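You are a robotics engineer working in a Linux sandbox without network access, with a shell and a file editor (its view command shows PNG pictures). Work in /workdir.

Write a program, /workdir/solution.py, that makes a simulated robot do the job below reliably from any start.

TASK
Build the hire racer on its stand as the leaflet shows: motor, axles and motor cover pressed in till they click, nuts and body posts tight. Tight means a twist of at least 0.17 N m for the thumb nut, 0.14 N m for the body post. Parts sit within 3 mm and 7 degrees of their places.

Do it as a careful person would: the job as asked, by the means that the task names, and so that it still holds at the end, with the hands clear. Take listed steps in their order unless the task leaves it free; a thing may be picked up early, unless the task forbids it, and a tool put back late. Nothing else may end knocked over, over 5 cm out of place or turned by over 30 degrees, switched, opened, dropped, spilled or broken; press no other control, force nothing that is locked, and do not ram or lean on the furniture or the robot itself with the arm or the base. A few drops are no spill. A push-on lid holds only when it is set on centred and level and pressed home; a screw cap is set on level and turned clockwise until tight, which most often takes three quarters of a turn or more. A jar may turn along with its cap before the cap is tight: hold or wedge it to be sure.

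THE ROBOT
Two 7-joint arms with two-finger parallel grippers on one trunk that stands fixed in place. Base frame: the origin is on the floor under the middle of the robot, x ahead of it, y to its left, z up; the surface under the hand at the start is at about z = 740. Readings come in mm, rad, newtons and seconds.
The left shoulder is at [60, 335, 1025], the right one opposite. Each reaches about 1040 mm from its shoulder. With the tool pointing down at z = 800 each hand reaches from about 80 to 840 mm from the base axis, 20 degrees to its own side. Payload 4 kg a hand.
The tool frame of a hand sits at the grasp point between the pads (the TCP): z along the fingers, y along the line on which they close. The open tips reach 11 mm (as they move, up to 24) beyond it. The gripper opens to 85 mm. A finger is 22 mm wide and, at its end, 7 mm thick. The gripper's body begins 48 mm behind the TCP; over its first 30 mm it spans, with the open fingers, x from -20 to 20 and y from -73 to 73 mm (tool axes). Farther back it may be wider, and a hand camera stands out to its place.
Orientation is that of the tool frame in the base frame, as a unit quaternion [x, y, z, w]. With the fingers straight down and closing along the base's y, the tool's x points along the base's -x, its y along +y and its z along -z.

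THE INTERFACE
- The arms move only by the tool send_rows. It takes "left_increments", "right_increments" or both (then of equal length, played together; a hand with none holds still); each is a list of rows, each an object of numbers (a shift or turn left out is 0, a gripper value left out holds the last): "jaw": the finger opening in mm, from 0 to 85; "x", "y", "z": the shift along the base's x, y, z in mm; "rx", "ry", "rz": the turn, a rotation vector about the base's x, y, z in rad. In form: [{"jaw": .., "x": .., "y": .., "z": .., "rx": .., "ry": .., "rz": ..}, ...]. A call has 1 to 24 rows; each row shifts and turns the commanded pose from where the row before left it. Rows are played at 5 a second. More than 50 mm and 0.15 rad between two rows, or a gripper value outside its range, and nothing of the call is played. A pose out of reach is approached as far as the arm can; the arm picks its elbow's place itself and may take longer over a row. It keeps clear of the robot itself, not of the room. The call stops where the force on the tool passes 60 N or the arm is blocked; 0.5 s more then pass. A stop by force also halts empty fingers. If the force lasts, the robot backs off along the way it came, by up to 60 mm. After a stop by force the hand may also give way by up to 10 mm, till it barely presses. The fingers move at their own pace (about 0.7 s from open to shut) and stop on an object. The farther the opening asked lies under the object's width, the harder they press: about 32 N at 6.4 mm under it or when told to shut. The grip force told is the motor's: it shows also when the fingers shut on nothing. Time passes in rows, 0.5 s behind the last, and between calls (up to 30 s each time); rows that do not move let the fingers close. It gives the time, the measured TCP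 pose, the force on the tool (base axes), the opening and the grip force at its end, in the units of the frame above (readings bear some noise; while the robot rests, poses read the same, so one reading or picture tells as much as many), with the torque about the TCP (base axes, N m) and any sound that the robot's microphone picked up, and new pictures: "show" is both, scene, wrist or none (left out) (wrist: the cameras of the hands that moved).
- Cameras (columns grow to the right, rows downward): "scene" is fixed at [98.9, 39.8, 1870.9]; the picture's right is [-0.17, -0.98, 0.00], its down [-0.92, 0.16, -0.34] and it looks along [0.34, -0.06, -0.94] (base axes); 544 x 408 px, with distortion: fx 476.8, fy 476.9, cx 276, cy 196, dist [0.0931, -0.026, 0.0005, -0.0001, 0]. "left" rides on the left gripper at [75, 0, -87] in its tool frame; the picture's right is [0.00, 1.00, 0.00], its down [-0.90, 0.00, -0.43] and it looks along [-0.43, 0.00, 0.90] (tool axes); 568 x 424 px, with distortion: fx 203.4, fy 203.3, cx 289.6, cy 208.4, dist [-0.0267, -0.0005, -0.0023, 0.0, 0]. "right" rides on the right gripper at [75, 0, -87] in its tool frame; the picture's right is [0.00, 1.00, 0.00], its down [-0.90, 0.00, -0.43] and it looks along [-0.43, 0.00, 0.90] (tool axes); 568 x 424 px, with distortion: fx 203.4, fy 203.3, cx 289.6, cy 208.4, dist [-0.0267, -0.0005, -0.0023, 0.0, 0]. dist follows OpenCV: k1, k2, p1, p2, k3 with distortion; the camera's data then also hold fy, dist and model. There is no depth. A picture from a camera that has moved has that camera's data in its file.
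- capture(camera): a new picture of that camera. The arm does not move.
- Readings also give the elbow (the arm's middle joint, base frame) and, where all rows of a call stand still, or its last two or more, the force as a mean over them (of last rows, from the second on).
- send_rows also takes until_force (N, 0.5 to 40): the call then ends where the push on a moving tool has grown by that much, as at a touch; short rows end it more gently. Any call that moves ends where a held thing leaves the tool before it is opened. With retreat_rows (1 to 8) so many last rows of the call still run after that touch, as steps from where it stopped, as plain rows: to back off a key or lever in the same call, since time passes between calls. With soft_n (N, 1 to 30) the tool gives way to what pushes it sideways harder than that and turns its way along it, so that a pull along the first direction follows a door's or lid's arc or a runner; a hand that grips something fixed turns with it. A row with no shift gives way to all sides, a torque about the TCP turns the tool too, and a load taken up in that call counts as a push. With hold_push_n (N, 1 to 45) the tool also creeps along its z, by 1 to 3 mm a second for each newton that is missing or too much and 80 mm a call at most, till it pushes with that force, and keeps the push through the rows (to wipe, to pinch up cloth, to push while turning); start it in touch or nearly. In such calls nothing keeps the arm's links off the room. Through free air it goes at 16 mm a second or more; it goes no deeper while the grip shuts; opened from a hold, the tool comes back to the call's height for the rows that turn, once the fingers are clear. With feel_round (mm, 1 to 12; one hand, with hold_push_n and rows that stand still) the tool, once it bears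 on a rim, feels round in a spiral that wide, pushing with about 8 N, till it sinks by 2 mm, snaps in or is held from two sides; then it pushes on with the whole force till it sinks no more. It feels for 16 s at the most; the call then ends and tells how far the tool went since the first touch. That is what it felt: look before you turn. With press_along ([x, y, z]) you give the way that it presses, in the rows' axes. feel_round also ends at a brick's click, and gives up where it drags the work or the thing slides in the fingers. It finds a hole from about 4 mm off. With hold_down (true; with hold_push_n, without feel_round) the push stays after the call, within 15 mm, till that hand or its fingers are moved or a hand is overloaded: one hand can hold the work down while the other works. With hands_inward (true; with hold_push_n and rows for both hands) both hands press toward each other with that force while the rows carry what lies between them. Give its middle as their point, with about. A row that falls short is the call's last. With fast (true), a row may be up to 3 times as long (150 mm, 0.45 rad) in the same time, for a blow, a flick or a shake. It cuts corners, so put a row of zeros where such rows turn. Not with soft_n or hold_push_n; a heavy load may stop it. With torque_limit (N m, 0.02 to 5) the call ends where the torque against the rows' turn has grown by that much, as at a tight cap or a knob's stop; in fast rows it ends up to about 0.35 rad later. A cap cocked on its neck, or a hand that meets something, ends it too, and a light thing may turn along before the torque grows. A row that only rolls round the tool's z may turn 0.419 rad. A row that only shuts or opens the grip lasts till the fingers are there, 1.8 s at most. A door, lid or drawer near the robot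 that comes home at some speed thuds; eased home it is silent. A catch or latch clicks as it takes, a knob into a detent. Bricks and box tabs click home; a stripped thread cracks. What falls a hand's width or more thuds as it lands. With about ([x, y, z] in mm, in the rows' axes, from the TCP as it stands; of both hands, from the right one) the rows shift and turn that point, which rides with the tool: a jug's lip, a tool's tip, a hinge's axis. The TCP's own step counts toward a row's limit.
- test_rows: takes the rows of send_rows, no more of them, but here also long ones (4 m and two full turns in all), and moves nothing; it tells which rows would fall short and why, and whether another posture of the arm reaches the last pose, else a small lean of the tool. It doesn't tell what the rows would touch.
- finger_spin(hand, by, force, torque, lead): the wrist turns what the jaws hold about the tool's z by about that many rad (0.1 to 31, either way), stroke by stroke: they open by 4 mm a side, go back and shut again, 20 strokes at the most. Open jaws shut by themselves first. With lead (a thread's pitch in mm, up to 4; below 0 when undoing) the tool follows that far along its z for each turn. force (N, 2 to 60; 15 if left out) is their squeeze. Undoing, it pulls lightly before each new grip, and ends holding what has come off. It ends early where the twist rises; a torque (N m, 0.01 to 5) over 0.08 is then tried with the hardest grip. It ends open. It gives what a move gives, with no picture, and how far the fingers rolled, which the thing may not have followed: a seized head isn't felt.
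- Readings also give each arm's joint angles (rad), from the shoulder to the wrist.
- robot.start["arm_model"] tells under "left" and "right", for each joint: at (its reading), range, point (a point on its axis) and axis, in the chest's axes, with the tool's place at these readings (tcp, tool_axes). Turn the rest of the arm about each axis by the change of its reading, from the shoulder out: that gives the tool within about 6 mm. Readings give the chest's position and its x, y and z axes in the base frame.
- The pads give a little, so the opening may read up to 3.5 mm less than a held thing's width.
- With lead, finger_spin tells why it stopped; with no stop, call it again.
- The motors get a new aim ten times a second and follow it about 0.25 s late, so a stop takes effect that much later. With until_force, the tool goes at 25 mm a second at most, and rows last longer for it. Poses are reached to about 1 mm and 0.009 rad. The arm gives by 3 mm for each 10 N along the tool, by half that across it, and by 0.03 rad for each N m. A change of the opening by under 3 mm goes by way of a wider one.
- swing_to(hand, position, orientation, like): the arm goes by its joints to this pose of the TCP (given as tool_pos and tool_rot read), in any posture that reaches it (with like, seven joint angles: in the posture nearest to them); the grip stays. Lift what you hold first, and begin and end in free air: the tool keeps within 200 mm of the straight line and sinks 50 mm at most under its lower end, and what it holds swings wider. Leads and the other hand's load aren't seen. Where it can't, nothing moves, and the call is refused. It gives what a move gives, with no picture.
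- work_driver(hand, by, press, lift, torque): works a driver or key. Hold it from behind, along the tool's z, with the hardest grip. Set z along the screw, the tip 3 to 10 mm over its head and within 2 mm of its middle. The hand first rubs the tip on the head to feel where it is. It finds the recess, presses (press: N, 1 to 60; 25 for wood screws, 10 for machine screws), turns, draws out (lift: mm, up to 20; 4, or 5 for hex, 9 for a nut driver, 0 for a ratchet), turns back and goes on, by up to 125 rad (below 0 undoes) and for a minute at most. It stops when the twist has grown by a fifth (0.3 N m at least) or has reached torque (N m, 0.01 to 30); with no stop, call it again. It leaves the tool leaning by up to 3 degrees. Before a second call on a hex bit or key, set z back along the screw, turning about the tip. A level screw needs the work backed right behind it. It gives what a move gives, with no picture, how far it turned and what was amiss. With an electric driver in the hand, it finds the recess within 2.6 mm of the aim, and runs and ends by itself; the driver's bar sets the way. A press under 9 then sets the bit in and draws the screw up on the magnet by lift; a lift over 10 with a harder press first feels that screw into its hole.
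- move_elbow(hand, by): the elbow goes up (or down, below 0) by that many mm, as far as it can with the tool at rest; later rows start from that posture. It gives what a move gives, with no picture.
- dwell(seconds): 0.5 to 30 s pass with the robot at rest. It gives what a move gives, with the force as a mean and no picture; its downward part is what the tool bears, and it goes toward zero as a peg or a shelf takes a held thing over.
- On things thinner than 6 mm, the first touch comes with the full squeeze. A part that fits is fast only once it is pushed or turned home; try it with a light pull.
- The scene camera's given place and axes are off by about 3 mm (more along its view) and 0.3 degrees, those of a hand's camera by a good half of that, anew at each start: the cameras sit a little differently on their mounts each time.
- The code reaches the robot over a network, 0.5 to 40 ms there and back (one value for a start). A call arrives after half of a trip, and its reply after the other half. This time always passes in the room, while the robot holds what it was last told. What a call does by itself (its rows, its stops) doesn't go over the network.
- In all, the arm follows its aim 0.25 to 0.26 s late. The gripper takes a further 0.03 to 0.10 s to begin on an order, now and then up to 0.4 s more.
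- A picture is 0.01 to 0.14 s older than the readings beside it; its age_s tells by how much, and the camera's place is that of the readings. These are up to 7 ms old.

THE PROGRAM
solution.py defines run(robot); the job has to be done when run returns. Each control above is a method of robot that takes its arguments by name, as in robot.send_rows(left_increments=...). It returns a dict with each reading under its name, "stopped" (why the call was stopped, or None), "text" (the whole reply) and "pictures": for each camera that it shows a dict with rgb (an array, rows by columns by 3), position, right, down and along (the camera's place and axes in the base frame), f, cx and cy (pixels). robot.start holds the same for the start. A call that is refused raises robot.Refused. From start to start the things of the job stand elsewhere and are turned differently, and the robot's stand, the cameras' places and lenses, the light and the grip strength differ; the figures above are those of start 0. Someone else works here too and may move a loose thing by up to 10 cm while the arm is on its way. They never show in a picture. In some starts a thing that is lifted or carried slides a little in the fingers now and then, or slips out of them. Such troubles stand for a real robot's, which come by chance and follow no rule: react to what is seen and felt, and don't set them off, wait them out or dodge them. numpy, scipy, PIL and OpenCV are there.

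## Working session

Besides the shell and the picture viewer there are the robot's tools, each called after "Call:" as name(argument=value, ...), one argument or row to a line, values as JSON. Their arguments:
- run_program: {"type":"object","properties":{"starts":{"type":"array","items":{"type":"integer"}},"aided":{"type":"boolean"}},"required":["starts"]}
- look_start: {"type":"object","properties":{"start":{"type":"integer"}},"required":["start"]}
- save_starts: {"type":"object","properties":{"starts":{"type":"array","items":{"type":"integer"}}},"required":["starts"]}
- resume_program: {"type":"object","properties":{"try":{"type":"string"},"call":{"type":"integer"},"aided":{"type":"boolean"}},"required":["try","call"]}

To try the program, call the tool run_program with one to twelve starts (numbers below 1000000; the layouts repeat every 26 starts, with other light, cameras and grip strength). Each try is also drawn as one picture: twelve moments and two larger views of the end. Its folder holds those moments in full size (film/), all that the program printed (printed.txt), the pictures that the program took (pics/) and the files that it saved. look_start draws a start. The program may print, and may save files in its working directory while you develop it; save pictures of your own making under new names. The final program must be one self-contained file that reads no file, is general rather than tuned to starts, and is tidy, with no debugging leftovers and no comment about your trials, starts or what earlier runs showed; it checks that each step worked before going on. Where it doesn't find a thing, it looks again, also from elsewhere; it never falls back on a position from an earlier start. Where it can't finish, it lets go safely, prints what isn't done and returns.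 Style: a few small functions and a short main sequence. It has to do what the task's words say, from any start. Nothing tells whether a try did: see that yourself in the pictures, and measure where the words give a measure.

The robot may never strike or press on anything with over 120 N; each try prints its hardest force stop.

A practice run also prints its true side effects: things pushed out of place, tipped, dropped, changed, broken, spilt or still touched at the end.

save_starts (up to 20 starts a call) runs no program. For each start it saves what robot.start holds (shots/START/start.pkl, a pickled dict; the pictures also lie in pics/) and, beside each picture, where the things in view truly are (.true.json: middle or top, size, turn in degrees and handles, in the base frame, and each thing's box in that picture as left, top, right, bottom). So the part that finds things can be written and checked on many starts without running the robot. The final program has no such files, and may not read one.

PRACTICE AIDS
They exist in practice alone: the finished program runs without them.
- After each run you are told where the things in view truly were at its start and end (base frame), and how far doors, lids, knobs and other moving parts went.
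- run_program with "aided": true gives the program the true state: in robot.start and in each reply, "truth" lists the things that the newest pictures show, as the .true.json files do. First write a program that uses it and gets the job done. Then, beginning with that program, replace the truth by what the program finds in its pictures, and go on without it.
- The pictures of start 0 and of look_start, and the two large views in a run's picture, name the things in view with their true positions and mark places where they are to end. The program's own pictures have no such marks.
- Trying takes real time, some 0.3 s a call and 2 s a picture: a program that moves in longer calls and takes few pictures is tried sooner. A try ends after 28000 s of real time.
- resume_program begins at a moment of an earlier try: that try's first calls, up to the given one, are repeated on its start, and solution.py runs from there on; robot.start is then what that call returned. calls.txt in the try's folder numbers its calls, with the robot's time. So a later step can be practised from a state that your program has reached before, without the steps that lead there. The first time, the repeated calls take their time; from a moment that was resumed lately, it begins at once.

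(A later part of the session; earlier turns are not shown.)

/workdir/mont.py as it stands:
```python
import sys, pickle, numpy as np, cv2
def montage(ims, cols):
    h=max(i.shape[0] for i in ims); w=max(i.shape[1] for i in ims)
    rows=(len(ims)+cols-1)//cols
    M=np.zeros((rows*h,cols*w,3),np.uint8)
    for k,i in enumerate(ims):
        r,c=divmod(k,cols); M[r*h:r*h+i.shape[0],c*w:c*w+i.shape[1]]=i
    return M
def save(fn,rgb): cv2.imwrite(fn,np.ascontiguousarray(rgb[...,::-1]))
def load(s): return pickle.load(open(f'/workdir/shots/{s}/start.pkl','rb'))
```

View /workdir/v/m1.png

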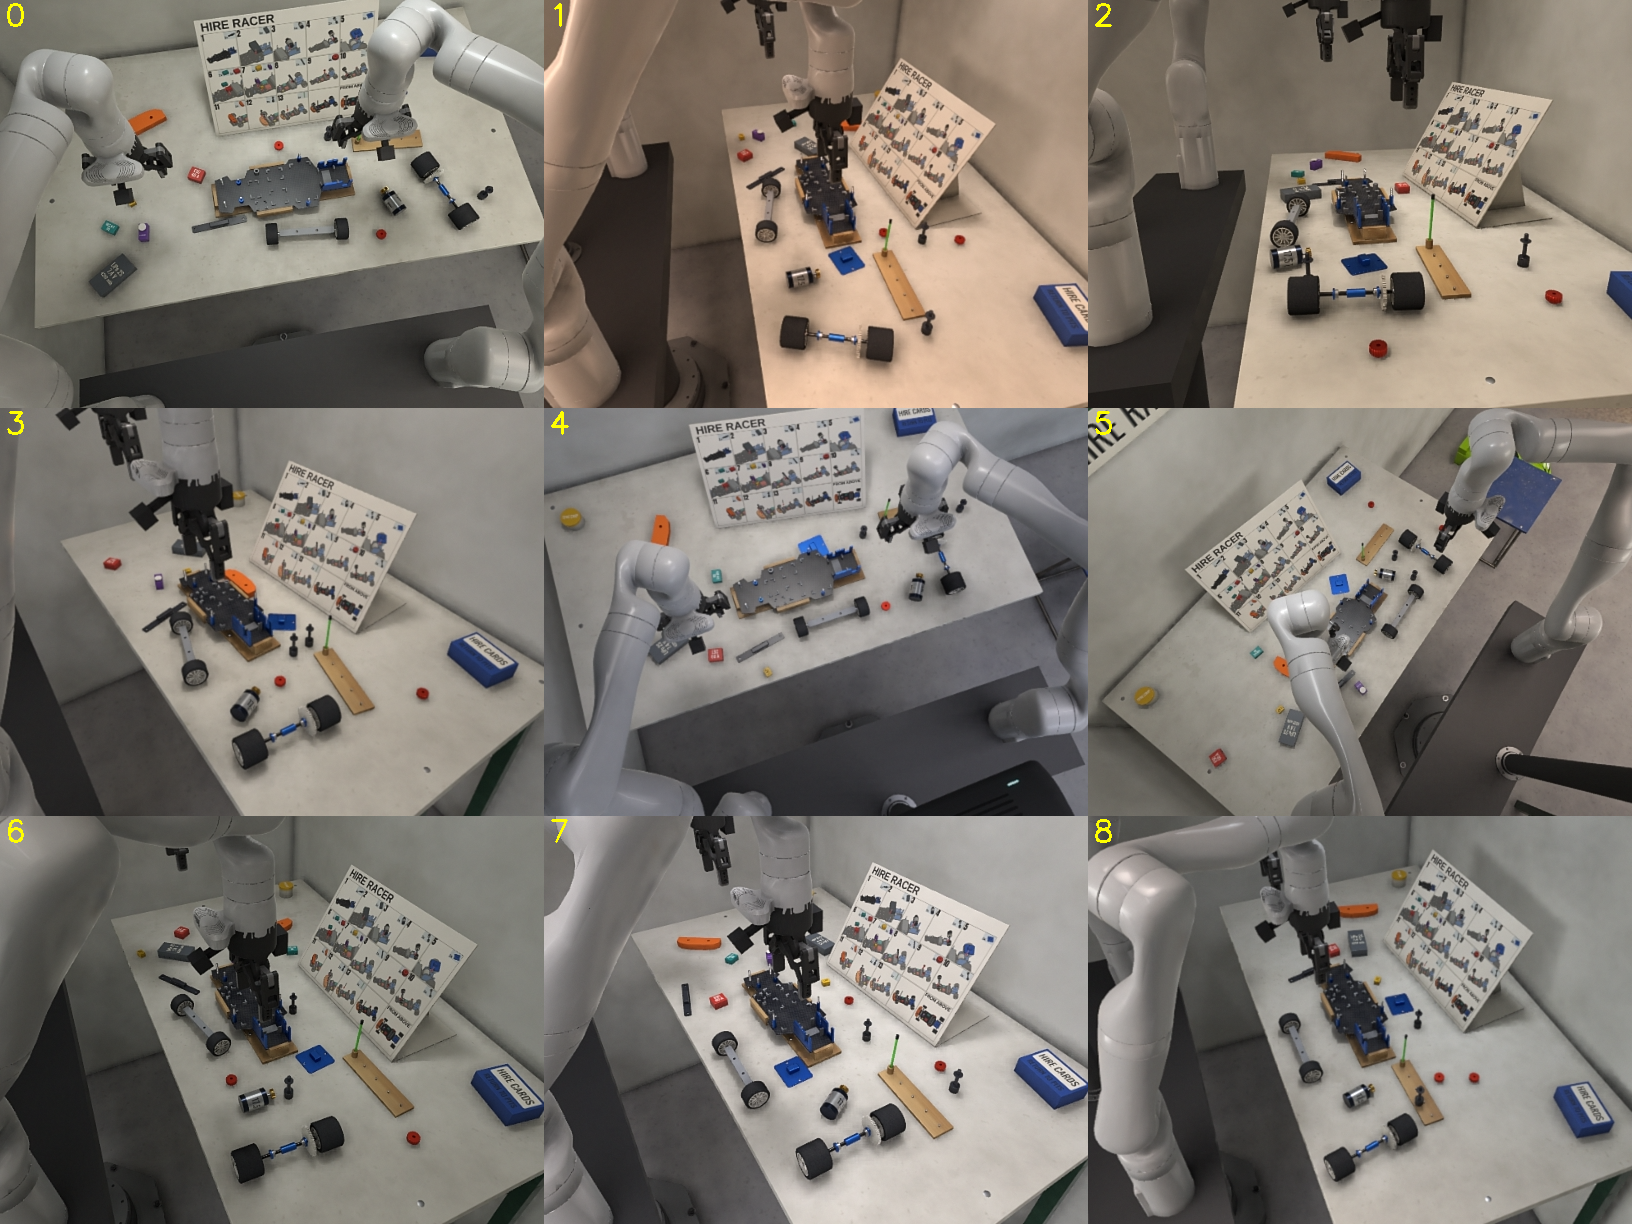

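```bash
cd /workdir; python3 -c "
import json,collections
names=collections.OrderedDict()
for s in list(range(29))+[52]:
    T={}
    for c in ['scene','left','right']:
        for t in json.load(open(f'shots/{s}/pics/000_{c}.true.json'))['things']:
            T[(t['name'],tuple(t['centre']))]=t
    for k,t in T.items():
        names.setdefault(k[0],[]).append((s,t))
for n,L in names.items():
    print(n,set(tuple(t['size']) for s,t in L), set(tuple(k for k in t) for s,t in L))
    print('   ',' '.join(f\"{s}:({t['centre'][0]:.0f},{t['centre'][1]:.0f},{t['centre'][2]:.0f}|{t['yaw']:.0f},{t['tilt']})\" for s,t in L))
"
```

```text
short battery {(47.0, 96.0, 25.0)} {('name', 'centre', 'size', 'yaw', 'tilt', 'foot_top_z'), ('name', 'centre', 'size', 'yaw', 'tilt', 'foot_top_z', 'box')}
    0:(374,379,752|-146,0) 1:(588,302,752|-152,0) 2:(330,174,752|-74,0) 3:(637,373,752|40,0) 4:(514,417,752|21,0) 5:(520,295,752|20,0) 6:(475,320,752|50,0) 7:(811,187,752|-170,0) 8:(681,261,752|-13,0) 9:(698,9,752|153,0) 10:(549,78,752|-8,0) 11:(739,187,752|-27,0) 12:(599,336,752|-170,0) 13:(525,304,752|-15,0) 14:(566,172,752|127,0) 15:(631,146,752|-157,0) 16:(274,-3,752|15,0) 17:(380,577,752|108,0) 18:(501,214,752|-73,0) 19:(363,470,752|-171,0) 20:(372,209,752|-86,0) 21:(645,41,752|175,0) 22:(430,457,752|-11,0) 23:(622,161,752|134,0) 24:(792,335,752|-3,0) 25:(642,393,752|128,0) 26:(374,379,752|-146,0) 27:(588,302,752|-152,0) 28:(330,174,752|-74,0) 52:(374,379,752|-146,0)
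steering servo {(20.0, 40.0, 32.0)} {('name', 'centre', 'size', 'yaw', 'tilt', 'foot_top_z'), ('name', 'centre', 'size', 'yaw', 'tilt', 'foot_top_z', 'box')}
    0:(465,302,756|-95,0) 1:(443,416,756|-141,0) 2:(384,446,756|138,0) 3:(489,260,756|159,0) 4:(658,497,756|-90,0) 5:(418,85,756|76,0) 6:(625,215,756|-103,0) 7:(644,192,756|-18,0) 8:(553,421,756|-109,0) 9:(585,209,756|15,0) 10:(596,200,756|-130,0) 11:(629,268,756|-85,0) 12:(522,341,756|68,0) 13:(705,255,756|-12,0) 14:(496,269,756|-121,0) 15:(400,120,756|127,0) 16:(318,206,756|111,0) 17:(625,307,756|-127,0) 18:(636,66,756|-177,0) 19:(572,193,756|-11,0) 20:(415,341,756|144,0) 21:(629,218,756|136,0) 22:(285,384,756|10,0) 23:(475,278,756|-91,0) 24:(624,543,756|-4,0) 25:(354,300,756|26,0) 26:(465,302,756|-95,0) 27:(443,416,756|-141,0) 28:(384,446,756|138,0) 52:(465,302,756|-95,0)
speed controller {(36.0, 32.0, 20.0)} {('name', 'centre', 'size', 'yaw', 'tilt', 'foot_top_z'), ('name', 'centre', 'size', 'yaw', 'tilt', 'foot_top_z', 'box')}
    0:(594,160,750|-120,0) 1:(388,310,750|30,0) 2:(598,182,750|-87,0) 3:(420,423,750|-55,0) 4:(450,311,750|-103,0) 5:(643,478,750|-16,0) 6:(520,419,750|37,0) 7:(444,85,750|4,0) 8:(603,257,750|-86,0) 9:(582,313,750|147,0) 10:(420,384,750|71,0) 11:(423,262,750|114,0) 12:(429,135,750|81,0) 13:(607,215,750|-50,0) 14:(675,123,750|-121,0) 15:(606,477,750|165,0) 16:(230,307,750|-123,0) 17:(551,326,750|-124,0) 18:(613,243,750|70,0) 19:(516,268,750|46,0) 20:(596,535,750|-16,0) 21:(384,264,750|69,0) 22:(436,181,750|178,0) 23:(358,350,750|-94,0) 24:(497,513,750|-17,0) 25:(598,553,750|157,0) 26:(594,160,750|-120,0) 27:(388,310,750|30,0) 28:(598,182,750|-87,0) 52:(594,160,750|-120,0)
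radio receiver {(34.0, 24.0, 16.0)} {('name', 'centre', 'size', 'yaw', 'tilt', 'foot_top_z'), ('name', 'centre', 'size', 'yaw', 'tilt', 'foot_top_z', 'box')}
    0:(493,382,748|56,0) 1:(563,477,748|-171,0) 2:(326,371,748|154,0) 3:(845,290,748|50,0) 4:(657,251,748|-10,0) 5:(759,186,748|-100,0) 6:(785,189,748|160,0) 7:(551,255,748|-151,0) 8:(596,473,748|-3,0) 9:(435,301,748|-99,0) 10:(256,-22,748|134,0) 11:(470,345,748|59,0) 12:(670,481,748|-169,0) 13:(579,135,748|86,0) 14:(470,108,748|-53,0) 15:(441,420,748|145,0) 16:(289,146,748|141,0) 17:(450,413,748|109,0) 18:(419,90,748|88,0) 19:(654,250,748|-61,0) 20:(512,489,748|-150,0) 21:(445,306,748|90,0) 22:(308,50,748|86,0) 23:(430,496,748|166,0) 24:(547,284,748|-16,0) 25:(427,354,748|47,0) 26:(493,382,748|56,0) 27:(563,477,748|-171,0) 28:(326,371,748|154,0) 52:(493,382,748|56,0)
lap transponder {(21.0, 16.0, 15.0)} {('name', 'centre', 'size', 'yaw', 'tilt', 'foot_top_z'), ('name', 'centre', 'size', 'yaw', 'tilt', 'foot_top_z', 'box')}
    0:(552,327,747|-158,0) 1:(389,429,747|98,0) 2:(334,297,747|12,0) 3:(576,268,747|171,0) 4:(366,198,747|13,0) 5:(583,278,747|83,0) 6:(381,362,747|109,0) 7:(723,15,747|-12,0) 8:(676,92,747|-128,0) 9:(535,247,747|81,0) 10:(378,115,747|141,0) 11:(389,200,747|52,0) 12:(515,45,747|-169,0) 13:(618,313,747|-149,0) 14:(524,-216,747|27,0) 15:(628,397,747|-53,0) 16:(448,95,747|107,0) 17:(568,228,747|1,0) 18:(589,185,747|121,0) 19:(369,366,747|71,0) 20:(382,99,747|-141,0) 21:(640,352,747|89,0) 22:(518,227,747|170,0) 23:(321,184,747|5,0) 24:(474,319,747|142,0) 25:(422,-6,747|101,0) 26:(552,327,747|-158,0) 27:(389,429,747|98,0) 28:(334,297,747|12,0) 52:(552,327,747|-158,0)
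battery brace {(136.0, 18.0, 14.0)} {('name', 'centre', 'size', 'yaw', 'tilt', 'foot_top_z', 'box')}
    0:(458,121,747|93,0) 1:(433,191,747|33,0) 2:(431,279,747|4,0) 3:(445,127,747|19,0) 4:(435,198,747|101,0) 5:(481,120,747|-101,0) 6:(440,183,747|-59,0) 7:(379,146,747|75,0) 8:(514,199,747|-168,0) 9:(532,125,747|-23,0) 10:(338,-18,747|-74,0) 11:(487,158,747|101,0) 12:(549,-216,747|77,0) 13:(401,179,747|67,0) 14:(472,5,747|-139,0) 15:(581,285,747|13,0) 16:(531,14,747|71,0) 17:(328,461,747|-2,0) 18:(348,76,747|89,0) 19:(331,141,747|-47,0) 20:(638,-11,747|105,0) 21:(545,238,747|124,0) 22:(315,207,747|15,0) 23:(397,176,747|89,0) 24:(656,138,747|-95,0) 25:(469,248,747|55,0) 26:(458,121,747|93,0) 27:(433,191,747|33,0) 28:(431,279,747|4,0) 52:(458,121,747|93,0)
foam bumper {(128.0, 42.0, 20.0)} {('name', 'centre', 'size', 'yaw', 'tilt', 'foot_top_z'), ('name', 'centre', 'size', 'yaw', 'tilt', 'foot_top_z', 'box')}
    0:(765,287,750|112,0) 1:(780,404,750|162,0) 2:(484,551,750|146,0) 3:(669,134,750|92,0) 4:(810,364,750|-24,0) 5:(629,167,750|-171,0) 6:(791,316,750|9,0) 7:(498,381,750|-34,0) 8:(742,413,750|-14,0) 9:(759,223,750|113,0) 10:(378,234,750|-150,0) 11:(624,452,750|3,0) 12:(786,286,750|-154,0) 13:(355,430,750|-105,0) 14:(747,242,750|-140,0) 15:(378,230,750|118,0) 16:(576,253,750|80,0) 17:(693,422,750|-68,0) 18:(586,400,750|156,0) 19:(603,402,750|-112,0) 20:(578,396,750|-93,0) 21:(457,386,750|-23,0) 22:(572,279,750|-91,0) 23:(589,298,750|-147,0) 24:(615,376,750|-2,0) 25:(440,530,750|-87,0) 26:(765,287,750|112,0) 27:(780,404,750|162,0) 28:(484,551,750|146,0) 52:(765,287,750|112,0)
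aerial tube {(7.0, 7.0, 110.0)} {('name', 'centre', 'size', 'yaw', 'tilt', 'foot_top_z', 'box')}
    0:(617,-264,803|-95,2) 1:(650,-184,803|-91,2) 2:(568,-177,803|-92,2) 3:(679,-210,803|-104,2) 4:(673,-235,803|-95,2) 5:(675,-287,803|-89,2) 6:(721,-248,803|-87,2) 7:(668,-334,803|-93,2) 8:(618,-209,803|-89,2) 9:(657,-381,803|-83,2) 10:(509,-353,803|-98,2) 11:(702,-327,803|-107,2) 12:(709,-293,803|-90,2) 13:(559,-243,803|-90,2) 14:(709,-343,803|-90,2) 15:(609,-193,803|-90,2) 16:(624,-292,803|-82,2) 17:(620,-69,803|-105,2) 18:(623,-318,803|-79,2) 19:(559,-193,803|-90,2) 20:(592,-201,803|-86,2) 21:(609,-243,803|-90,2) 22:(528,-334,803|-96,2) 23:(609,-173,803|-90,2) 24:(740,-177,803|-92,2) 25:(634,-135,803|-88,2) 26:(617,-264,803|-95,2) 27:(650,-184,803|-91,2) 28:(568,-177,803|-92,2) 52:(617,-264,803|-95,2)
electric motor {(36.0, 71.0, 36.0)} {('name', 'centre', 'size', 'yaw', 'tilt', 'foot_top_z', 'box')}
    0:(441,-309,758|-68,11) 1:(454,-208,758|-88,11) 2:(305,-188,758|-77,11) 3:(458,-230,758|-64,11) 4:(455,-246,758|-121,11) 5:(577,-280,758|-67,11) 6:(473,-268,758|-93,11) 7:(523,-342,758|-61,11) 8:(489,-256,758|-78,11) 9:(470,-366,758|-77,11) 10:(334,-329,758|-90,11) 11:(488,-335,758|-96,11) 12:(615,-337,758|-64,11) 13:(307,-284,758|-80,11) 14:(498,-381,758|-112,11) 15:(428,-225,758|-97,11) 16:(376,-400,758|-100,11) 17:(299,-146,758|-89,11) 18:(433,-353,758|-107,11) 19:(351,-252,758|-99,11) 20:(467,-249,758|-73,11) 21:(425,-258,758|-67,11) 22:(354,-266,758|-64,11) 23:(403,-239,758|-59,11) 24:(459,-202,758|-94,11) 25:(528,-244,758|-66,11) 26:(441,-309,758|-68,11) 27:(454,-208,758|-88,11) 28:(305,-188,758|-77,11) 52:(441,-309,758|-68,11)
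rear axle {(56.0, 200.0, 56.0)} {('name', 'centre', 'size', 'yaw', 'tilt', 'foot_top_z', 'box')}
    0:(442,-436,768|-70,7) 1:(479,-371,768|-113,7) 2:(401,-347,768|-95,7) 3:(479,-335,768|-96,7) 4:(508,-336,768|-90,7) 5:(507,-430,768|-95,7) 6:(476,-399,768|-94,7) 7:(495,-436,768|-93,7) 8:(462,-394,768|-80,7) 9:(511,-477,768|-88,7) 10:(330,-471,768|-80,7) 11:(509,-474,768|-116,7) 12:(564,-437,768|-89,7) 13:(411,-379,768|-87,7) 14:(529,-497,768|-81,7) 15:(452,-352,768|-81,7) 16:(322,-483,768|-92,7) 17:(398,-262,768|-93,7) 18:(438,-445,768|-89,7) 19:(410,-333,768|-88,7) 20:(442,-347,768|-93,7) 21:(460,-360,768|-95,7) 22:(352,-420,768|-62,7) 23:(447,-366,768|-104,7) 24:(500,-331,768|-90,7) 25:(455,-353,768|-93,7) 26:(442,-436,768|-70,7) 27:(479,-371,768|-113,7) 28:(401,-347,768|-95,7) 52:(442,-436,768|-70,7)
front axle {(52.0, 196.0, 52.0)} {('name', 'centre', 'size', 'yaw', 'tilt', 'foot_top_z', 'box')}
    0:(396,-85,766|-5,8) 1:(417,24,766|-13,8) 2:(307,-25,766|-10,8) 3:(432,-27,766|-16,8) 4:(448,-2,766|0,8) 5:(450,-200,766|2,8) 6:(435,-14,766|12,8) 7:(392,-168,766|-1,8) 8:(402,-76,766|1,8) 9:(401,-214,766|2,8) 10:(262,-195,766|0,8) 11:(397,-66,766|6,8) 12:(447,-169,766|5,8) 13:(318,-129,766|-12,8) 14:(462,-195,766|0,8) 15:(373,-81,766|19,8) 16:(270,-218,766|7,8) 17:(332,28,766|-1,8) 18:(356,-114,766|5,8) 19:(306,-87,766|-6,8) 20:(357,-52,766|4,8) 21:(357,-88,766|-5,8) 22:(277,-100,766|-19,8) 23:(361,-83,766|0,8) 24:(445,-11,766|5,8) 25:(340,-61,766|-3,8) 26:(396,-85,766|-5,8) 27:(417,24,766|-13,8) 28:(307,-25,766|-10,8) 52:(396,-85,766|-5,8)
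motor cover {(62.0, 71.0, 16.0)} {('name', 'centre', 'size', 'yaw', 'tilt', 'foot_top_z'), ('name', 'centre', 'size', 'yaw', 'tilt', 'foot_top_z', 'box')}
    0:(776,-408,748|-103,0) 1:(562,-172,748|12,0) 2:(434,-209,748|103,0) 3:(667,-57,748|53,0) 4:(652,-21,748|-174,0) 5:(688,-162,748|-134,0) 6:(639,-211,748|-84,0) 7:(494,-217,748|0,0) 8:(697,-9,748|175,0) 9:(787,-529,748|114,0) 10:(517,-140,748|-93,0) 11:(670,-34,748|-138,0) 12:(839,-430,748|119,0) 13:(427,-255,748|-81,0) 14:(604,-380,748|-132,0) 15:(741,-340,748|-86,0) 16:(452,-315,748|80,0) 17:(394,-357,748|165,0) 18:(532,-324,748|-90,0) 19:(557,-469,748|-35,0) 20:(488,-463,748|122,0) 21:(512,-532,748|104,0) 22:(529,-81,748|-162,0) 23:(498,-233,748|-93,0) 24:(641,-190,748|116,0) 25:(646,-34,748|-100,0) 26:(776,-408,748|-103,0) 27:(562,-172,748|12,0) 28:(434,-209,748|103,0) 52:(776,-408,748|-103,0)
thumb nut {(24.0, 24.0, 14.0)} {('name', 'centre', 'size', 'yaw', 'tilt', 'foot_top_z'), ('name', 'centre', 'size', 'yaw', 'tilt', 'foot_top_z', 'box')}
    0:(641,-60,747|57,0) 0:(363,-264,747|-59,0) 1:(675,-114,747|-124,0) 1:(839,-180,747|-94,0) 2:(706,-372,747|172,0) 2:(415,-455,747|53,0) 3:(762,-408,747|-138,0) 3:(546,-218,747|58,0) 4:(433,-150,747|-103,0) 4:(743,-345,747|-138,0) 5:(782,-490,747|-57,0) 5:(511,-558,747|177,0) 6:(445,-193,747|125,0) 6:(704,-470,747|145,0) 7:(770,-376,747|-87,0) 7:(732,-84,747|126,0) 8:(682,-273,747|27,0) 8:(758,-303,747|102,0) 9:(473,-204,747|165,0) 9:(562,-570,747|-24,0) 10:(599,-432,747|-10,0) 10:(540,-556,747|-25,0) 11:(396,-226,747|18,0) 11:(735,-135,747|92,0) 12:(755,-307,747|168,0) 12:(578,-541,747|-23,0) 13:(676,-257,747|119,0) 13:(478,-185,749|-123,19) 14:(794,-409,747|26,0) 14:(784,-257,747|-82,0) 15:(650,-62,747|33,0) 15:(679,23,747|115,0) 16:(474,-205,749|72,20) 16:(444,-617,747|59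,0) 17:(714,-288,747|-54,0) 17:(431,-49,756|-147,0) 18:(617,-194,747|-36,0) 18:(575,-265,747|172,0) 19:(632,-372,747|1,0) 19:(491,-211,747|-20,0) 20:(431,-107,747|101,0) 20:(361,-280,747|97,0) 21:(650,-63,747|-147,0) 21:(793,-298,747|133,0) 22:(612,-497,747|41,0) 22:(505,-243,747|-134,0) 23:(652,-90,747|-179,0) 23:(426,-74,747|-73,0) 24:(692,-36,747|-145,0) 24:(648,-394,747|-173,0) 25:(332,-427,747|61,0) 25:(713,-158,747|-39,0) 26:(641,-60,747|57,0) 26:(363,-264,747|-59,0) 27:(675,-114,747|-124,0) 27:(839,-180,747|-94,0) 28:(706,-372,747|172,0) 28:(415,-455,747|53,0) 52:(641,-60,747|57,0) 52:(363,-264,747|-59,0)
body post {(20.0, 20.0, 62.0)} {('name', 'centre', 'size', 'yaw', 'tilt', 'foot_top_z'), ('name', 'centre', 'size', 'yaw', 'tilt', 'foot_top_z', 'box')}
    0:(419,-532,771|-1,0) 0:(645,-191,771|74,0) 1:(755,-158,771|-22,0) 1:(656,-382,771|-171,0) 2:(332,-269,771|28,0) 2:(717,-255,771|177,0) 3:(671,-158,771|55,0) 3:(623,-163,771|73,0) 4:(631,-442,771|-25,0) 4:(645,-162,771|78,0) 5:(587,-357,771|46,0) 5:(490,-331,771|178,0) 6:(667,-47,771|64,0) 6:(539,-277,771|23,0) 7:(690,-217,771|9,0) 7:(753,-434,771|-105,0) 8:(708,-100,771|-82,0) 8:(607,-320,779|82,0) 9:(673,-297,771|90,0) 9:(712,-179,771|112,0) 10:(520,-281,771|-128,0) 10:(399,-348,771|35,0) 11:(694,-390,779|68,0) 11:(678,-250,771|-47,0) 12:(824,-327,771|128,0) 12:(762,-415,771|-121,0) 13:(599,-352,771|-145,0) 13:(422,-486,771|-116,0) 14:(519,-291,771|79,0) 14:(643,-396,751|-76,87) 15:(588,-349,779|-23,0) 15:(642,-137,771|-141,0) 16:(267,-357,771|147,0) 16:(555,-158,771|119,0) 17:(497,-142,771|-58,0) 17:(448,-134,771|-130,0) 18:(656,-243,771|-39,0) 18:(460,-278,771|128,0) 19:(394,-166,771|71,0) 19:(608,-130,771|86,0) 20:(641,-225,771|108,0) 20:(423,-161,771|-75,0) 21:(681,-359,771|125,0) 21:(675,-423,771|-29,0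) 22:(578,-199,771|74,0) 22:(641,-266,771|-11,0) 23:(719,-222,771|116,0) 23:(594,-415,771|56,0) 24:(464,-262,771|-58,0) 24:(399,-396,771|73,0) 25:(412,-109,771|91,0) 25:(726,-292,771|13,0) 26:(419,-532,771|-1,0) 26:(645,-191,771|74,0) 27:(755,-158,771|-22,0) 27:(656,-382,771|-171,0) 28:(332,-269,771|28,0) 28:(717,-255,771|177,0) 52:(419,-532,771|-1,0) 52:(645,-191,771|74,0)
```

```bash
cd /workdir; cat >> mont.py <<'E'
def K(p): return np.array([[p['f'],0,p['cx']],[0,p.get('fy',p['f']),p['cy']],[0,0,1.]])
def Rc(p): return np.array([p['right'],p['down'],p['along']],float)
def ray(p,uv):
    n=cv2.undistortPoints(np.array(uv,float).reshape(-1,1,2),K(p),np.array(p['dist'],float)).reshape(-1,2)
    return np.c_[n,np.ones(len(n))]@Rc(p)
def onz(p,uv,z):
    r=ray(p,uv); o=np.array(p['position']); return o+r*((z-o[2])/r[:,2])[:,None]
def proj(p,X):
    c=(np.array(X,float).reshape(-1,3)-p['position'])@Rc(p).T
    x,y=c[:,0]/c[:,2],c[:,1]/c[:,2]; k1,k2,p1,p2,k3=p['dist']; r2=x*x+y*y
    d=1+k1*r2+k2*r2*r2+k3*r2**3
    return np.c_[p['f']*(x*d+2*p1*x*y+p2*(r2+2*x*x))+p['cx'],p['fy']*(y*d+p1*(r2+2*y*y)+2*p2*x*y)+p['cy']]
def tri(ps,uvs):
    A=np.zeros((3,3));b=np.zeros(3)
    for p,uv in zip(ps,uvs):
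        r=ray(p,uv)[0]; r/=np.linalg.norm(r); M=np.eye(3)-np.outer(r,r); A+=M; b+=M@np.array(p['position'])
    return np.linalg.solve(A,b)
E
python3 -c "
from mont import *
P=load(0)['pictures']; P2=load(26)['pictures']
print(onz(P['scene'],[(214,135),(214,200),(352,175)],740))
save('v/a.png',montage([cv2.resize(P['scene']['rgb'],None,fx=1.6,fy=1.6),cv2.resize(P2['scene']['rgb'],None,fx=1.6,fy=1.6)],2))
"
```

```text
[[ 704.96170166   99.09791093  740.        ]
 [ 523.97852333  123.03038438  740.        ]
 [ 529.94025577 -234.03641601  740.        ]]
```

View /workdir/v/a.png

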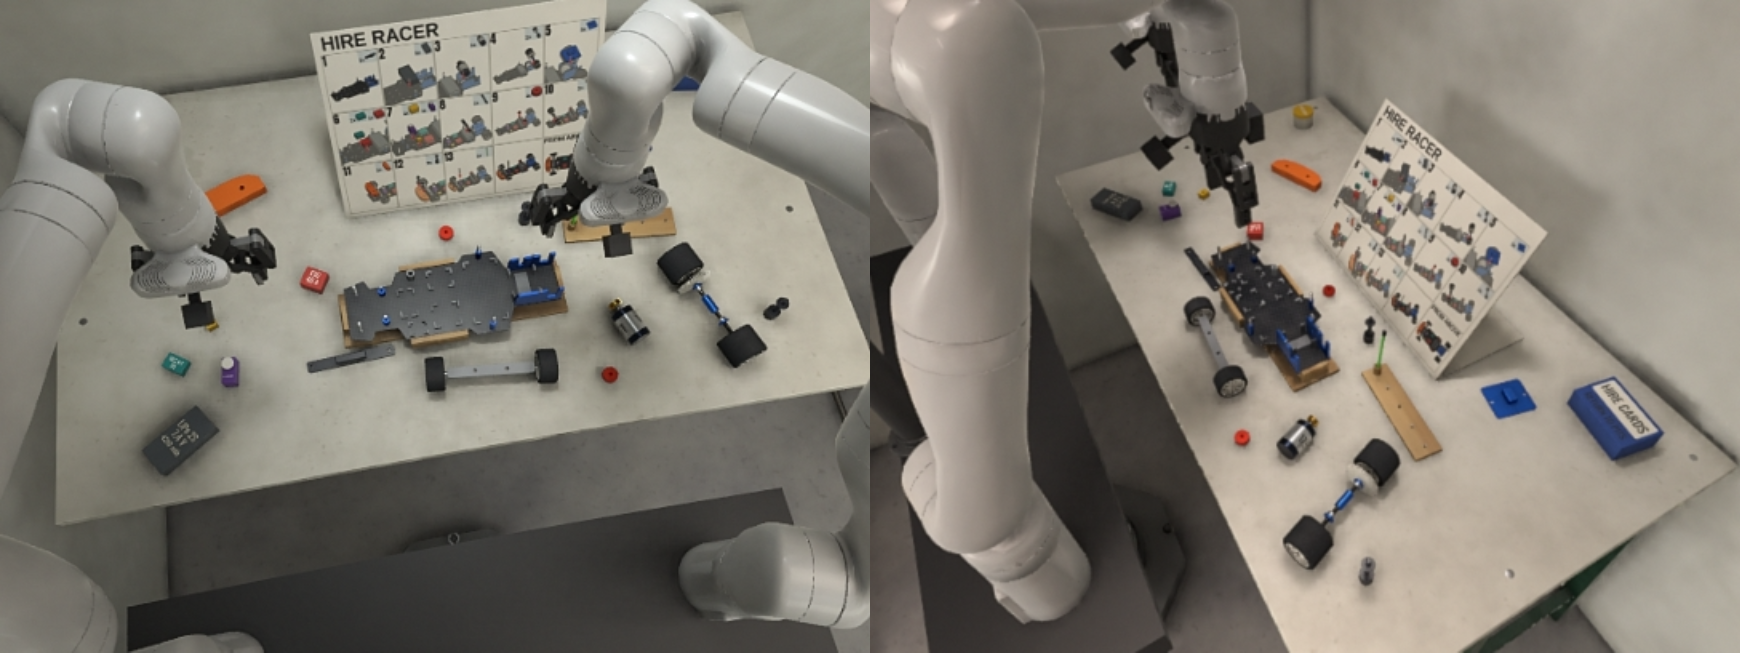

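```bash
cd /workdir; python3 -c "
from mont import *
P=load(0)['pictures']['scene']; P2=load(26)['pictures']['scene']
for a,b in [((310,33),(1386-870,98)),((346,217),(1316-870,235))]:
    print(tri([P,P2],[np.array(a)/1.6,np.array(b)/1.6]))
print(onz(P2,[np.array((1438-870,377))/1.6],740), onz(P2,[np.array((1547-870,233))/1.6],985))
"
cat > lib0.py <<'E'
import numpy as np, pickle, cv2, time
from scipy.spatial.transform import Rotation as Rot
def frame(z, x):
    z=np.array(z,float); z/=np.linalg.norm(z); x=np.array(x,float); x-=z*(x@z); x/=np.linalg.norm(x)
    return np.c_[x,np.cross(z,x),z]
def down(yaw): return Rot.from_euler('z',yaw).as_matrix()@np.diag([-1.,1,-1])
CAM=np.array([75,0,-87.]); CR=np.array([[0,1,0],[-.9026,0,-.4305],[-.4305,0,.9026]]).T
def tool_for_cam(pos, along, dn):
    z=np.array(along,float); z/=np.linalg.norm(z); y=np.array(dn,float); y-=z*(y@z); y/=np.linalg.norm(y)
    C=np.c_[np.cross(y,z),y,z]; R=C@CR.T
    return np.array(pos)-R@CAM, R
class Bot:
    def __init__(s,robot): s.r=robot; s.last=robot.start; s.shots=[]
    def pose(s,h): return np.array(s.last[h+'_tool_pos'],float), Rot.from_quat(s.last[h+'_tool_rot']).as_matrix()
    def rows(s,h,rows,**k):
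        s.last=s.r.send_rows(**{h+'_increments':rows},**k); return s.last
    def move(s,h,p,R=None,jaw=None,step=45,**k):
        p0,R0=s.pose(h); R=R0 if R is None else R
        d=np.array(p)-p0; w=Rot.from_matrix(R@R0.T).as_rotvec()
        n=max(1,int(np.ceil(max(np.linalg.norm(d)/step,np.linalg.norm(w)/.14))))
        row=dict(zip(['x','y','z','rx','ry','rz'],map(float,np.r_[d,w]/n)))
        if jaw is not None: row['jaw']=jaw
        while n>0:
            s.rows(h,[row]*min(n,24),**k); n-=24
            if s.last['stopped']: print('stopped',s.last['stopped']); break
        return s.last
    def shot(s,h,tag=''):
        r=s.r.capture(camera=h); p=r['pictures'][h]; p=dict(p); p['tag']=tag; p['tool']=s.pose(h) if h!='scene' else None; p['truth']=r.get('truth'); s.shots.append(p); return p
    def dump(s): pickle.dump(s.shots,open('shots.pkl','wb'))
E
cat lib0.py > solution.py; cat >> solution.py <<'E'
def run(robot):
    b=Bot(robot)
    A=np.array([705,99,742.]); B=np.array([695,-255,742.]); 
    up=np.array([0.42,0,0.907])
    n=np.array([-0.907,0,0.42])
    r=b.move('left',[400,400,1050])
    print(r['text']); print(r.keys())
    r=robot.capture(camera='right'); print(r['text']); print(r.keys())
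    for dist,us,vs in [(260,[.5],[130])]:
      for u in us:
        for v in vs:
            c=A+(B-A)*u+up*v
            p,R=tool_for_cam(c+n*dist,-n,up)
            print(p,R)
            r=b.move('right',p,R); print(r['text'])
            b.shot('right'); b.shot('scene')
            p,R=tool_for_cam(c+n*dist+[0,80,60],-n*dist-[0,80,60],up)
            r=b.move('right',p,R); print(r['text'])
            b.shot('right')
    b.dump()
E
```

```text
[ 848.24931915   91.03101316 1006.78586201]
[704.56869419  93.49846711 739.85535421]
[[ 707.88195884 -319.92689064  740.        ]] [[ 867.71321099 -310.50755024  985.        ]]
```

```bash
cd /workdir; cat lib0.py > solution.py; cat >> solution.py <<'E'
def run(robot):
    b=Bot(robot)
    A=np.array([705,95,740.]); B=np.array([708,-320,740.]); 
    up=np.array([143,0,267.]); up/=np.linalg.norm(up)
    n=np.array([-up[2],0,up[0]])
    r=b.move('left',[400,400,1050])
    print(r['text']); print(r.keys())
    r=robot.capture(camera='right'); print(r['text']); print(r.keys())
    c=A+(B-A)*.5+up*200
    p,R=tool_for_cam(c+n*250,-n,up)
    r=b.move('right',p,R); print(r['text'])
    b.shot('right','all'); b.shot('scene')
    a=np.radians(33)
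    al=-n*np.cos(a)+up*np.sin(a)
    for v,us in [(222,[0,1,2,3,4]),(138,[4,3,2,1,0]),(65,[0,1,2,3,4])]:
        for u in us:
            c=A+(B-A)*(0.11+0.195*u)+up*v
            p,R=tool_for_cam(c+n*108,al,up)
            r=b.move('right',p,R); print(p,r['right_tool_pos'],r['stopped'])
            b.shot('right',(u,v))
    b.move('right',b.pose('right')[0]+[-100,0,100])
    b.dump()
E
```

```text
(no output)
```

Call:
run_program(
  starts=[0],
  aided=true,
)

```text
start 0: the program ran to its end; ended at 24 s after 36 calls; force stops 0; side effects: none; picture: runs/004_start0/film.png
truly, at the start (base frame, mm): short battery middle [374.0, 379.0, 752.0], turned -146.0 degrees; steering servo middle [465.0, 302.0, 756.0], turned -95.0 degrees; speed controller middle [594.0, 160.0, 750.0], turned -120.0 degrees; radio receiver middle [493.0, 382.0, 748.0], turned 56.0 degrees; lap transponder middle [552.0, 327.0, 747.0], turned -158.0 degrees; battery brace middle [458.0, 121.0, 747.0], turned 93.0 degrees; foam bumper middle [765.0, 287.0, 750.0], turned 112.0 degrees; aerial tube middle [617.0, -264.0, 803.0], turned -95.0 degrees; electric motor middle [441.0, -309.0, 758.0], turned -68.0 degrees; rear axle middle [442.0, -436.0, 768.0], turned -70.0 degrees; front axle middle [396.0, -85.0, 766.0], turned -5.0 degrees; motor cover middle [776.0, -408.0, 748.0], turned -103.0 degrees; thumb nut middle [641.0, -60.0, 747.0], turned 57.0 degrees; thumb nut middle [363.0, -264.0, 747.0], turned -59.0 degrees; body post middle [419.0, -532.0, 771.0], turned -1.0 degrees; body post middle [645.0, -191.0, 771.0], turned 74.0 degrees
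truly, at the end (base frame, mm): short battery middle [374.0, 379.0, 752.0], turned -146.0 degrees; steering servo middle [465.0, 302.0, 756.0], turned -95.0 degrees; speed controller middle [594.0, 160.0, 750.0], turned -120.0 degrees; radio receiver middle [493.0, 382.0, 748.0], turned 56.0 degrees; lap transponder middle [552.0, 327.0, 747.0], turned -158.0 degrees; battery brace middle [458.0, 121.0, 747.0], turned 93.0 degrees; foam bumper middle [765.0, 287.0, 750.0], turned 112.0 degrees; aerial tube middle [618.0, -268.0, 803.0], turned -88.0 degrees; electric motor middle [441.0, -309.0, 758.0], turned -68.0 degrees; rear axle middle [442.0, -436.0, 768.0], turned -70.0 degrees; front axle middle [396.0, -85.0, 766.0], turned -5.0 degrees; motor cover middle [776.0, -408.0, 748.0], turned -103.0 degrees; thumb nut middle [641.0, -60.0, 747.0], turned 57.0 degrees; thumb nut middle [363.0, -264.0, 747.0], turned -59.0 degrees; body post middle [419.0, -532.0, 771.0], turned -1.0 degrees; body post middle [645.0, -191.0, 771.0], turned 74.0 degrees
ool's z of: [0.873, -6.283]
chest position: [-0.1, 0.0, 1024.8]
chest axes: [[1.0, 0.0001, 0.0], [-0.0001, 1.0, 0.0], [0.0, 0.0, 1.0]]
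dict_keys(['stopped', 'text', 't', 'left_tool_pos', 'left_tool_rot', 'left_contact_force', 'left_moment', 'left_gripper_width', 'left_gripper_force', 'left_joint angles', 'left_elbow', 'right_tool_pos', 'right_tool_rot', 'right_contact_force', 'right_moment', 'right_gripper_width', 'right_gripper_force', 'right_joint angles', 'right_elbow', "left joints allow a turn about the tool's z of", 'chest position', 'chest axes', 'truth', 'pictures'])
taken
dict_keys(['stopped', 'text', 'taken', 'truth', 'pictures'])
t: 3.5
left_tool_pos: [399.4, 400.3, 1050.4]
left_tool_rot: [0.0, 1.0, 0.0, 0.0]
left_contact_force: [0.4, -0.1, -0.2]
left_moment: [0.0, -0.02, 0.02]
left_gripper_width: 85.2
left_gripper_force: 0.1
left_joint angles: [-1.155, 0.272, -1.19, 1.71, 0.26, 1.335, 3.058]
left_elbow: [94.1, 433.4, 1433.5]
right_tool_pos: [693.4, -110.9, 1010.9]
right_tool_rot: [-0.001, 0.951, -0.001, 0.308]
right_contact_force: [0.9, -0.1, -0.5]
right_moment: [0.01, -0.01, -0.02]
right_gripper_width: 85.1
right_gripper_force: 0.1
right_joint angles: [0.047, 0.635, -0.695, 1.429, 1.005, 0.845, 2.042]
right_elbow: [307.5, -325.9, 1368.1]
right joints allow a turn about the tool's z of: [6.283, -1.047]
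chest position: [-0.1, 0.0, 1024.8]
chest axes: [[1.0, 0.0, 0.0], [0.0, 1.0, 0.0], [0.0, 0.0, 1.0]]
[ 822.8133593    49.35       1026.14908334] [820.7, 48.9, 1023.8] None
[ 823.3983593   -31.575      1026.14908334] [824.5, -31.8, 1025.0] None
[ 823.9833593  -112.5        1026.14908334] [825.3, -113.6, 1025.8] None
[ 824.5683593  -193.425      1026.14908334] [824.0, -193.0, 1026.5] None
[ 825.1533593  -274.35       1026.14908334] [825.1, -275.4, 1027.8] None
[ 785.49445698 -274.35        952.10064334] [784.8, -271.4, 951.6] None
[ 784.90945698 -193.425       952.10064334] [785.9, -194.3, 951.5] None
[ 784.32445698 -112.5         952.10064334] [783.4, -114.3, 953.7] None
[783.73945698 -31.575      952.10064334] [783.1, -30.9, 953.6] None
[783.15445698  49.35       952.10064334] [783.8, 49.5, 953.8] None
[748.68898234  49.35       887.74902286] [748.5, 50.9, 886.5] None
[749.27398234 -31.575      887.74902286] [750.2, -34.0, 886.1] None
[ 749.85898234 -112.5         887.74902286] [747.7, -110.2, 887.2] None
[ 750.44398234 -193.425       887.74902286] [751.3, -194.0, 886.5] None
[ 751.02898234 -274.35        887.74902286] [751.5, -274.5, 889.6] None
```

```bash
cd /workdir; ls -R runs/004_start0 | head -60; head -c 2500 runs/004_start0/printed.txt; head -5 runs/004_start0/calls.txt; python3 -c "
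from mont import *
S=pickle.load(open('runs/004_start0/shots.pkl','rb'))
A=np.array([705,95,740.]); B=np.array([708,-320,740.]); up=np.array([143,0,267.]); up/=np.linalg.norm(up); ex=(B-A)/np.linalg.norm(B-A)
def rect(p,u0,u1,v0,v1,res):
    U,V=np.meshgrid(np.arange(u0,u1,res),np.arange(v1,v0,-res))
    X=A+U.reshape(-1,1)*ex+V.reshape(-1,1)*up
    q=proj(p,X).reshape(*U.shape,2).astype(np.float32)
    return cv2.remap(p['rgb'],q[...,0],q[...,1],cv2.INTER_CUBIC)
save('v/a.png',rect(S[0],-10,430,-10,310,.3))
ims={}
for p in S[2:]:
    u,v=p['tag']; uc=415*(0.11+0.195*u); vv={222:222,138:138,65:54}[v]
    ims[(-v,u)]=rect(p,uc-48,uc+48,vv-48,vv+48,.16)
L=[ims[k] for k in sorted(ims)]
save('v/l1.png',montage(L[:6],3)); save('v/l2.png',montage(L[6:12],3)); save('v/l3.png',montage(L[12:],3))
"
```

```text
runs/004_start0:
calls.txt
film
film.png
pics
printed.txt
shots.pkl
solution.py

runs/004_start0/film:
00_0s.png
01_0s.png
02_4s.png
03_4s.png
04_9s.png
05_9s.png
06_16s.png
07_16s.png
08_21s.png
09_21s.png
10_24s.png
11_24s.png

runs/004_start0/pics:
000_left.json
000_left.png
000_right.json
000_right.png
000_scene.json
000_scene.png
002_right.json
002_right.png
004_right.json
004_right.png
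005_scene.json
005_scene.png
007_right.json
007_right.png
009_right.json
009_right.png
011_right.json
011_right.png
014_right.json
014_right.png
016_right.json
016_right.png
018_right.json
018_right.png
020_right.json
020_right.png
022_right.json
022_right.png
025_right.json
025_right.png
027_right.json
027_right.png
029_right.json
029_right.png
031_right.json
031_right.png
t: 1.9
left_tool_pos: [399.5, 400.2, 1050.5]
left_tool_rot: [0.001, 1.0, -0.001, 0.001]
left_contact_force: [0.2, -0.9, -1.1]
left_moment: [0.04, -0.05, 0.02]
left_gripper_width: 85.2
left_gripper_force: 0.1
left_joint angles: [-1.161, 0.272, -1.196, 1.71, 0.26, 1.333, 3.06]
left_elbow: [94.8, 430.7, 1430.3]
right_tool_pos: [500.9, -211.0, 1009.2]
right_tool_rot: [0.0, 1.0, 0.0, 0.0]
right_contact_force: [-0.9, -0.8, 0.0]
right_moment: [-0.01, -0.01, 0.0]
right_gripper_width: 85.1
right_gripper_force: 0.1
right_joint angles: [-0.33, 0.562, -0.979, 1.475, 0.469, 1.353, 2.463]
right_elbow: [265.3, -409.0, 1384.0]
left joints allow a turn about the tool's z of: [0.873, -6.283]
chest position: [-0.1, 0.0, 1024.8]
chest axes: [[1.0, 0.0001, 0.0], [-0.0001, 1.0, 0.0], [0.0, 0.0, 1.0]]
dict_keys(['stopped', 'text', 't', 'left_tool_pos', 'left_tool_rot', 'left_contact_force', 'left_moment', 'left_gripper_width', 'left_gripper_force', 'left_joint angles', 'left_elbow', 'right_tool_pos', 'right_tool_rot', 'right_contact_force', 'right_moment', 'right_gripper_width', 'right_gripper_force', 'right_joint angles', 'right_elbow', "left joints allow a turn about the tool's z of", 'chest position', 'chest axes', 'truth', 'pictures'])
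taken
dict_keys(['stopped', 'text', 'taken', 'truth', 'pictures'])
t: 3.5
left_tool_pos: [399.4, 400.3, 1050.4]
left_tool_rot: [0.0, 1.0, 0.0, 0.0]
left_contact_force: [0.4, -0.1, -0.2]
left_moment: [0.0, -0.02, 0.02]
left_gripper_width: 85.2
left_gripper_force: 0.1
left_joint angles: [-1.155, 0.272, -1.19, 1.71, 0.26, 1.335, 3.058]
left_elbow: [94.1, 433.4, 1433.5]
right_tool_pos: [693.4, -110.9, 1010.9]
right_tool_rot: [-0.001, 0.951, -0.001, 0.308]
right_contact_force: [0.9, -0.1, -0.5]
right_moment: [0.01, -0.01, -0.02]
right_gripper_width: 85.1
right_gripper_force: 0.1
right_joint angles: [0.047, 0.635, -0.695, 1.429, 1.005, 0.845, 2.042]
right_elbow: [307.5, -325.9, 1368.1]
right joints allow a turn about the tool's z of: [6.283, -1.047]
chest position: [-0.1, 0.0, 1024.8]
chest axes: [[1.0, 0.0, 0.0], [0.0, 1.0, 0.0], [0.0, 0.0, 1.0]]
[ 822.8133593    49.35       1026.14908334] [820.7, 48.9, 1023.8] None
[ 823.3983593   -31.575      1026.14908334] [824.5, -31.8, 1025.0] None
[ 823.9833593  -112.5        1026.14908334] [825.3, -113.6, 1025.8] None
[ 824.5683593  -193.425      1026.14908334] [824.0, -193.0, 1026.5] None
[ 825.1533593  -274.35       1026.14908334] [825.1, -275.4, 1027.8] None
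[ 785.49445698 -274.35        952.10064334] [781 1.9 s send_rows
2 2.0 s capture
3 3.5 s send_rows
4 3.5 s capture
5 3.6 s capture
```

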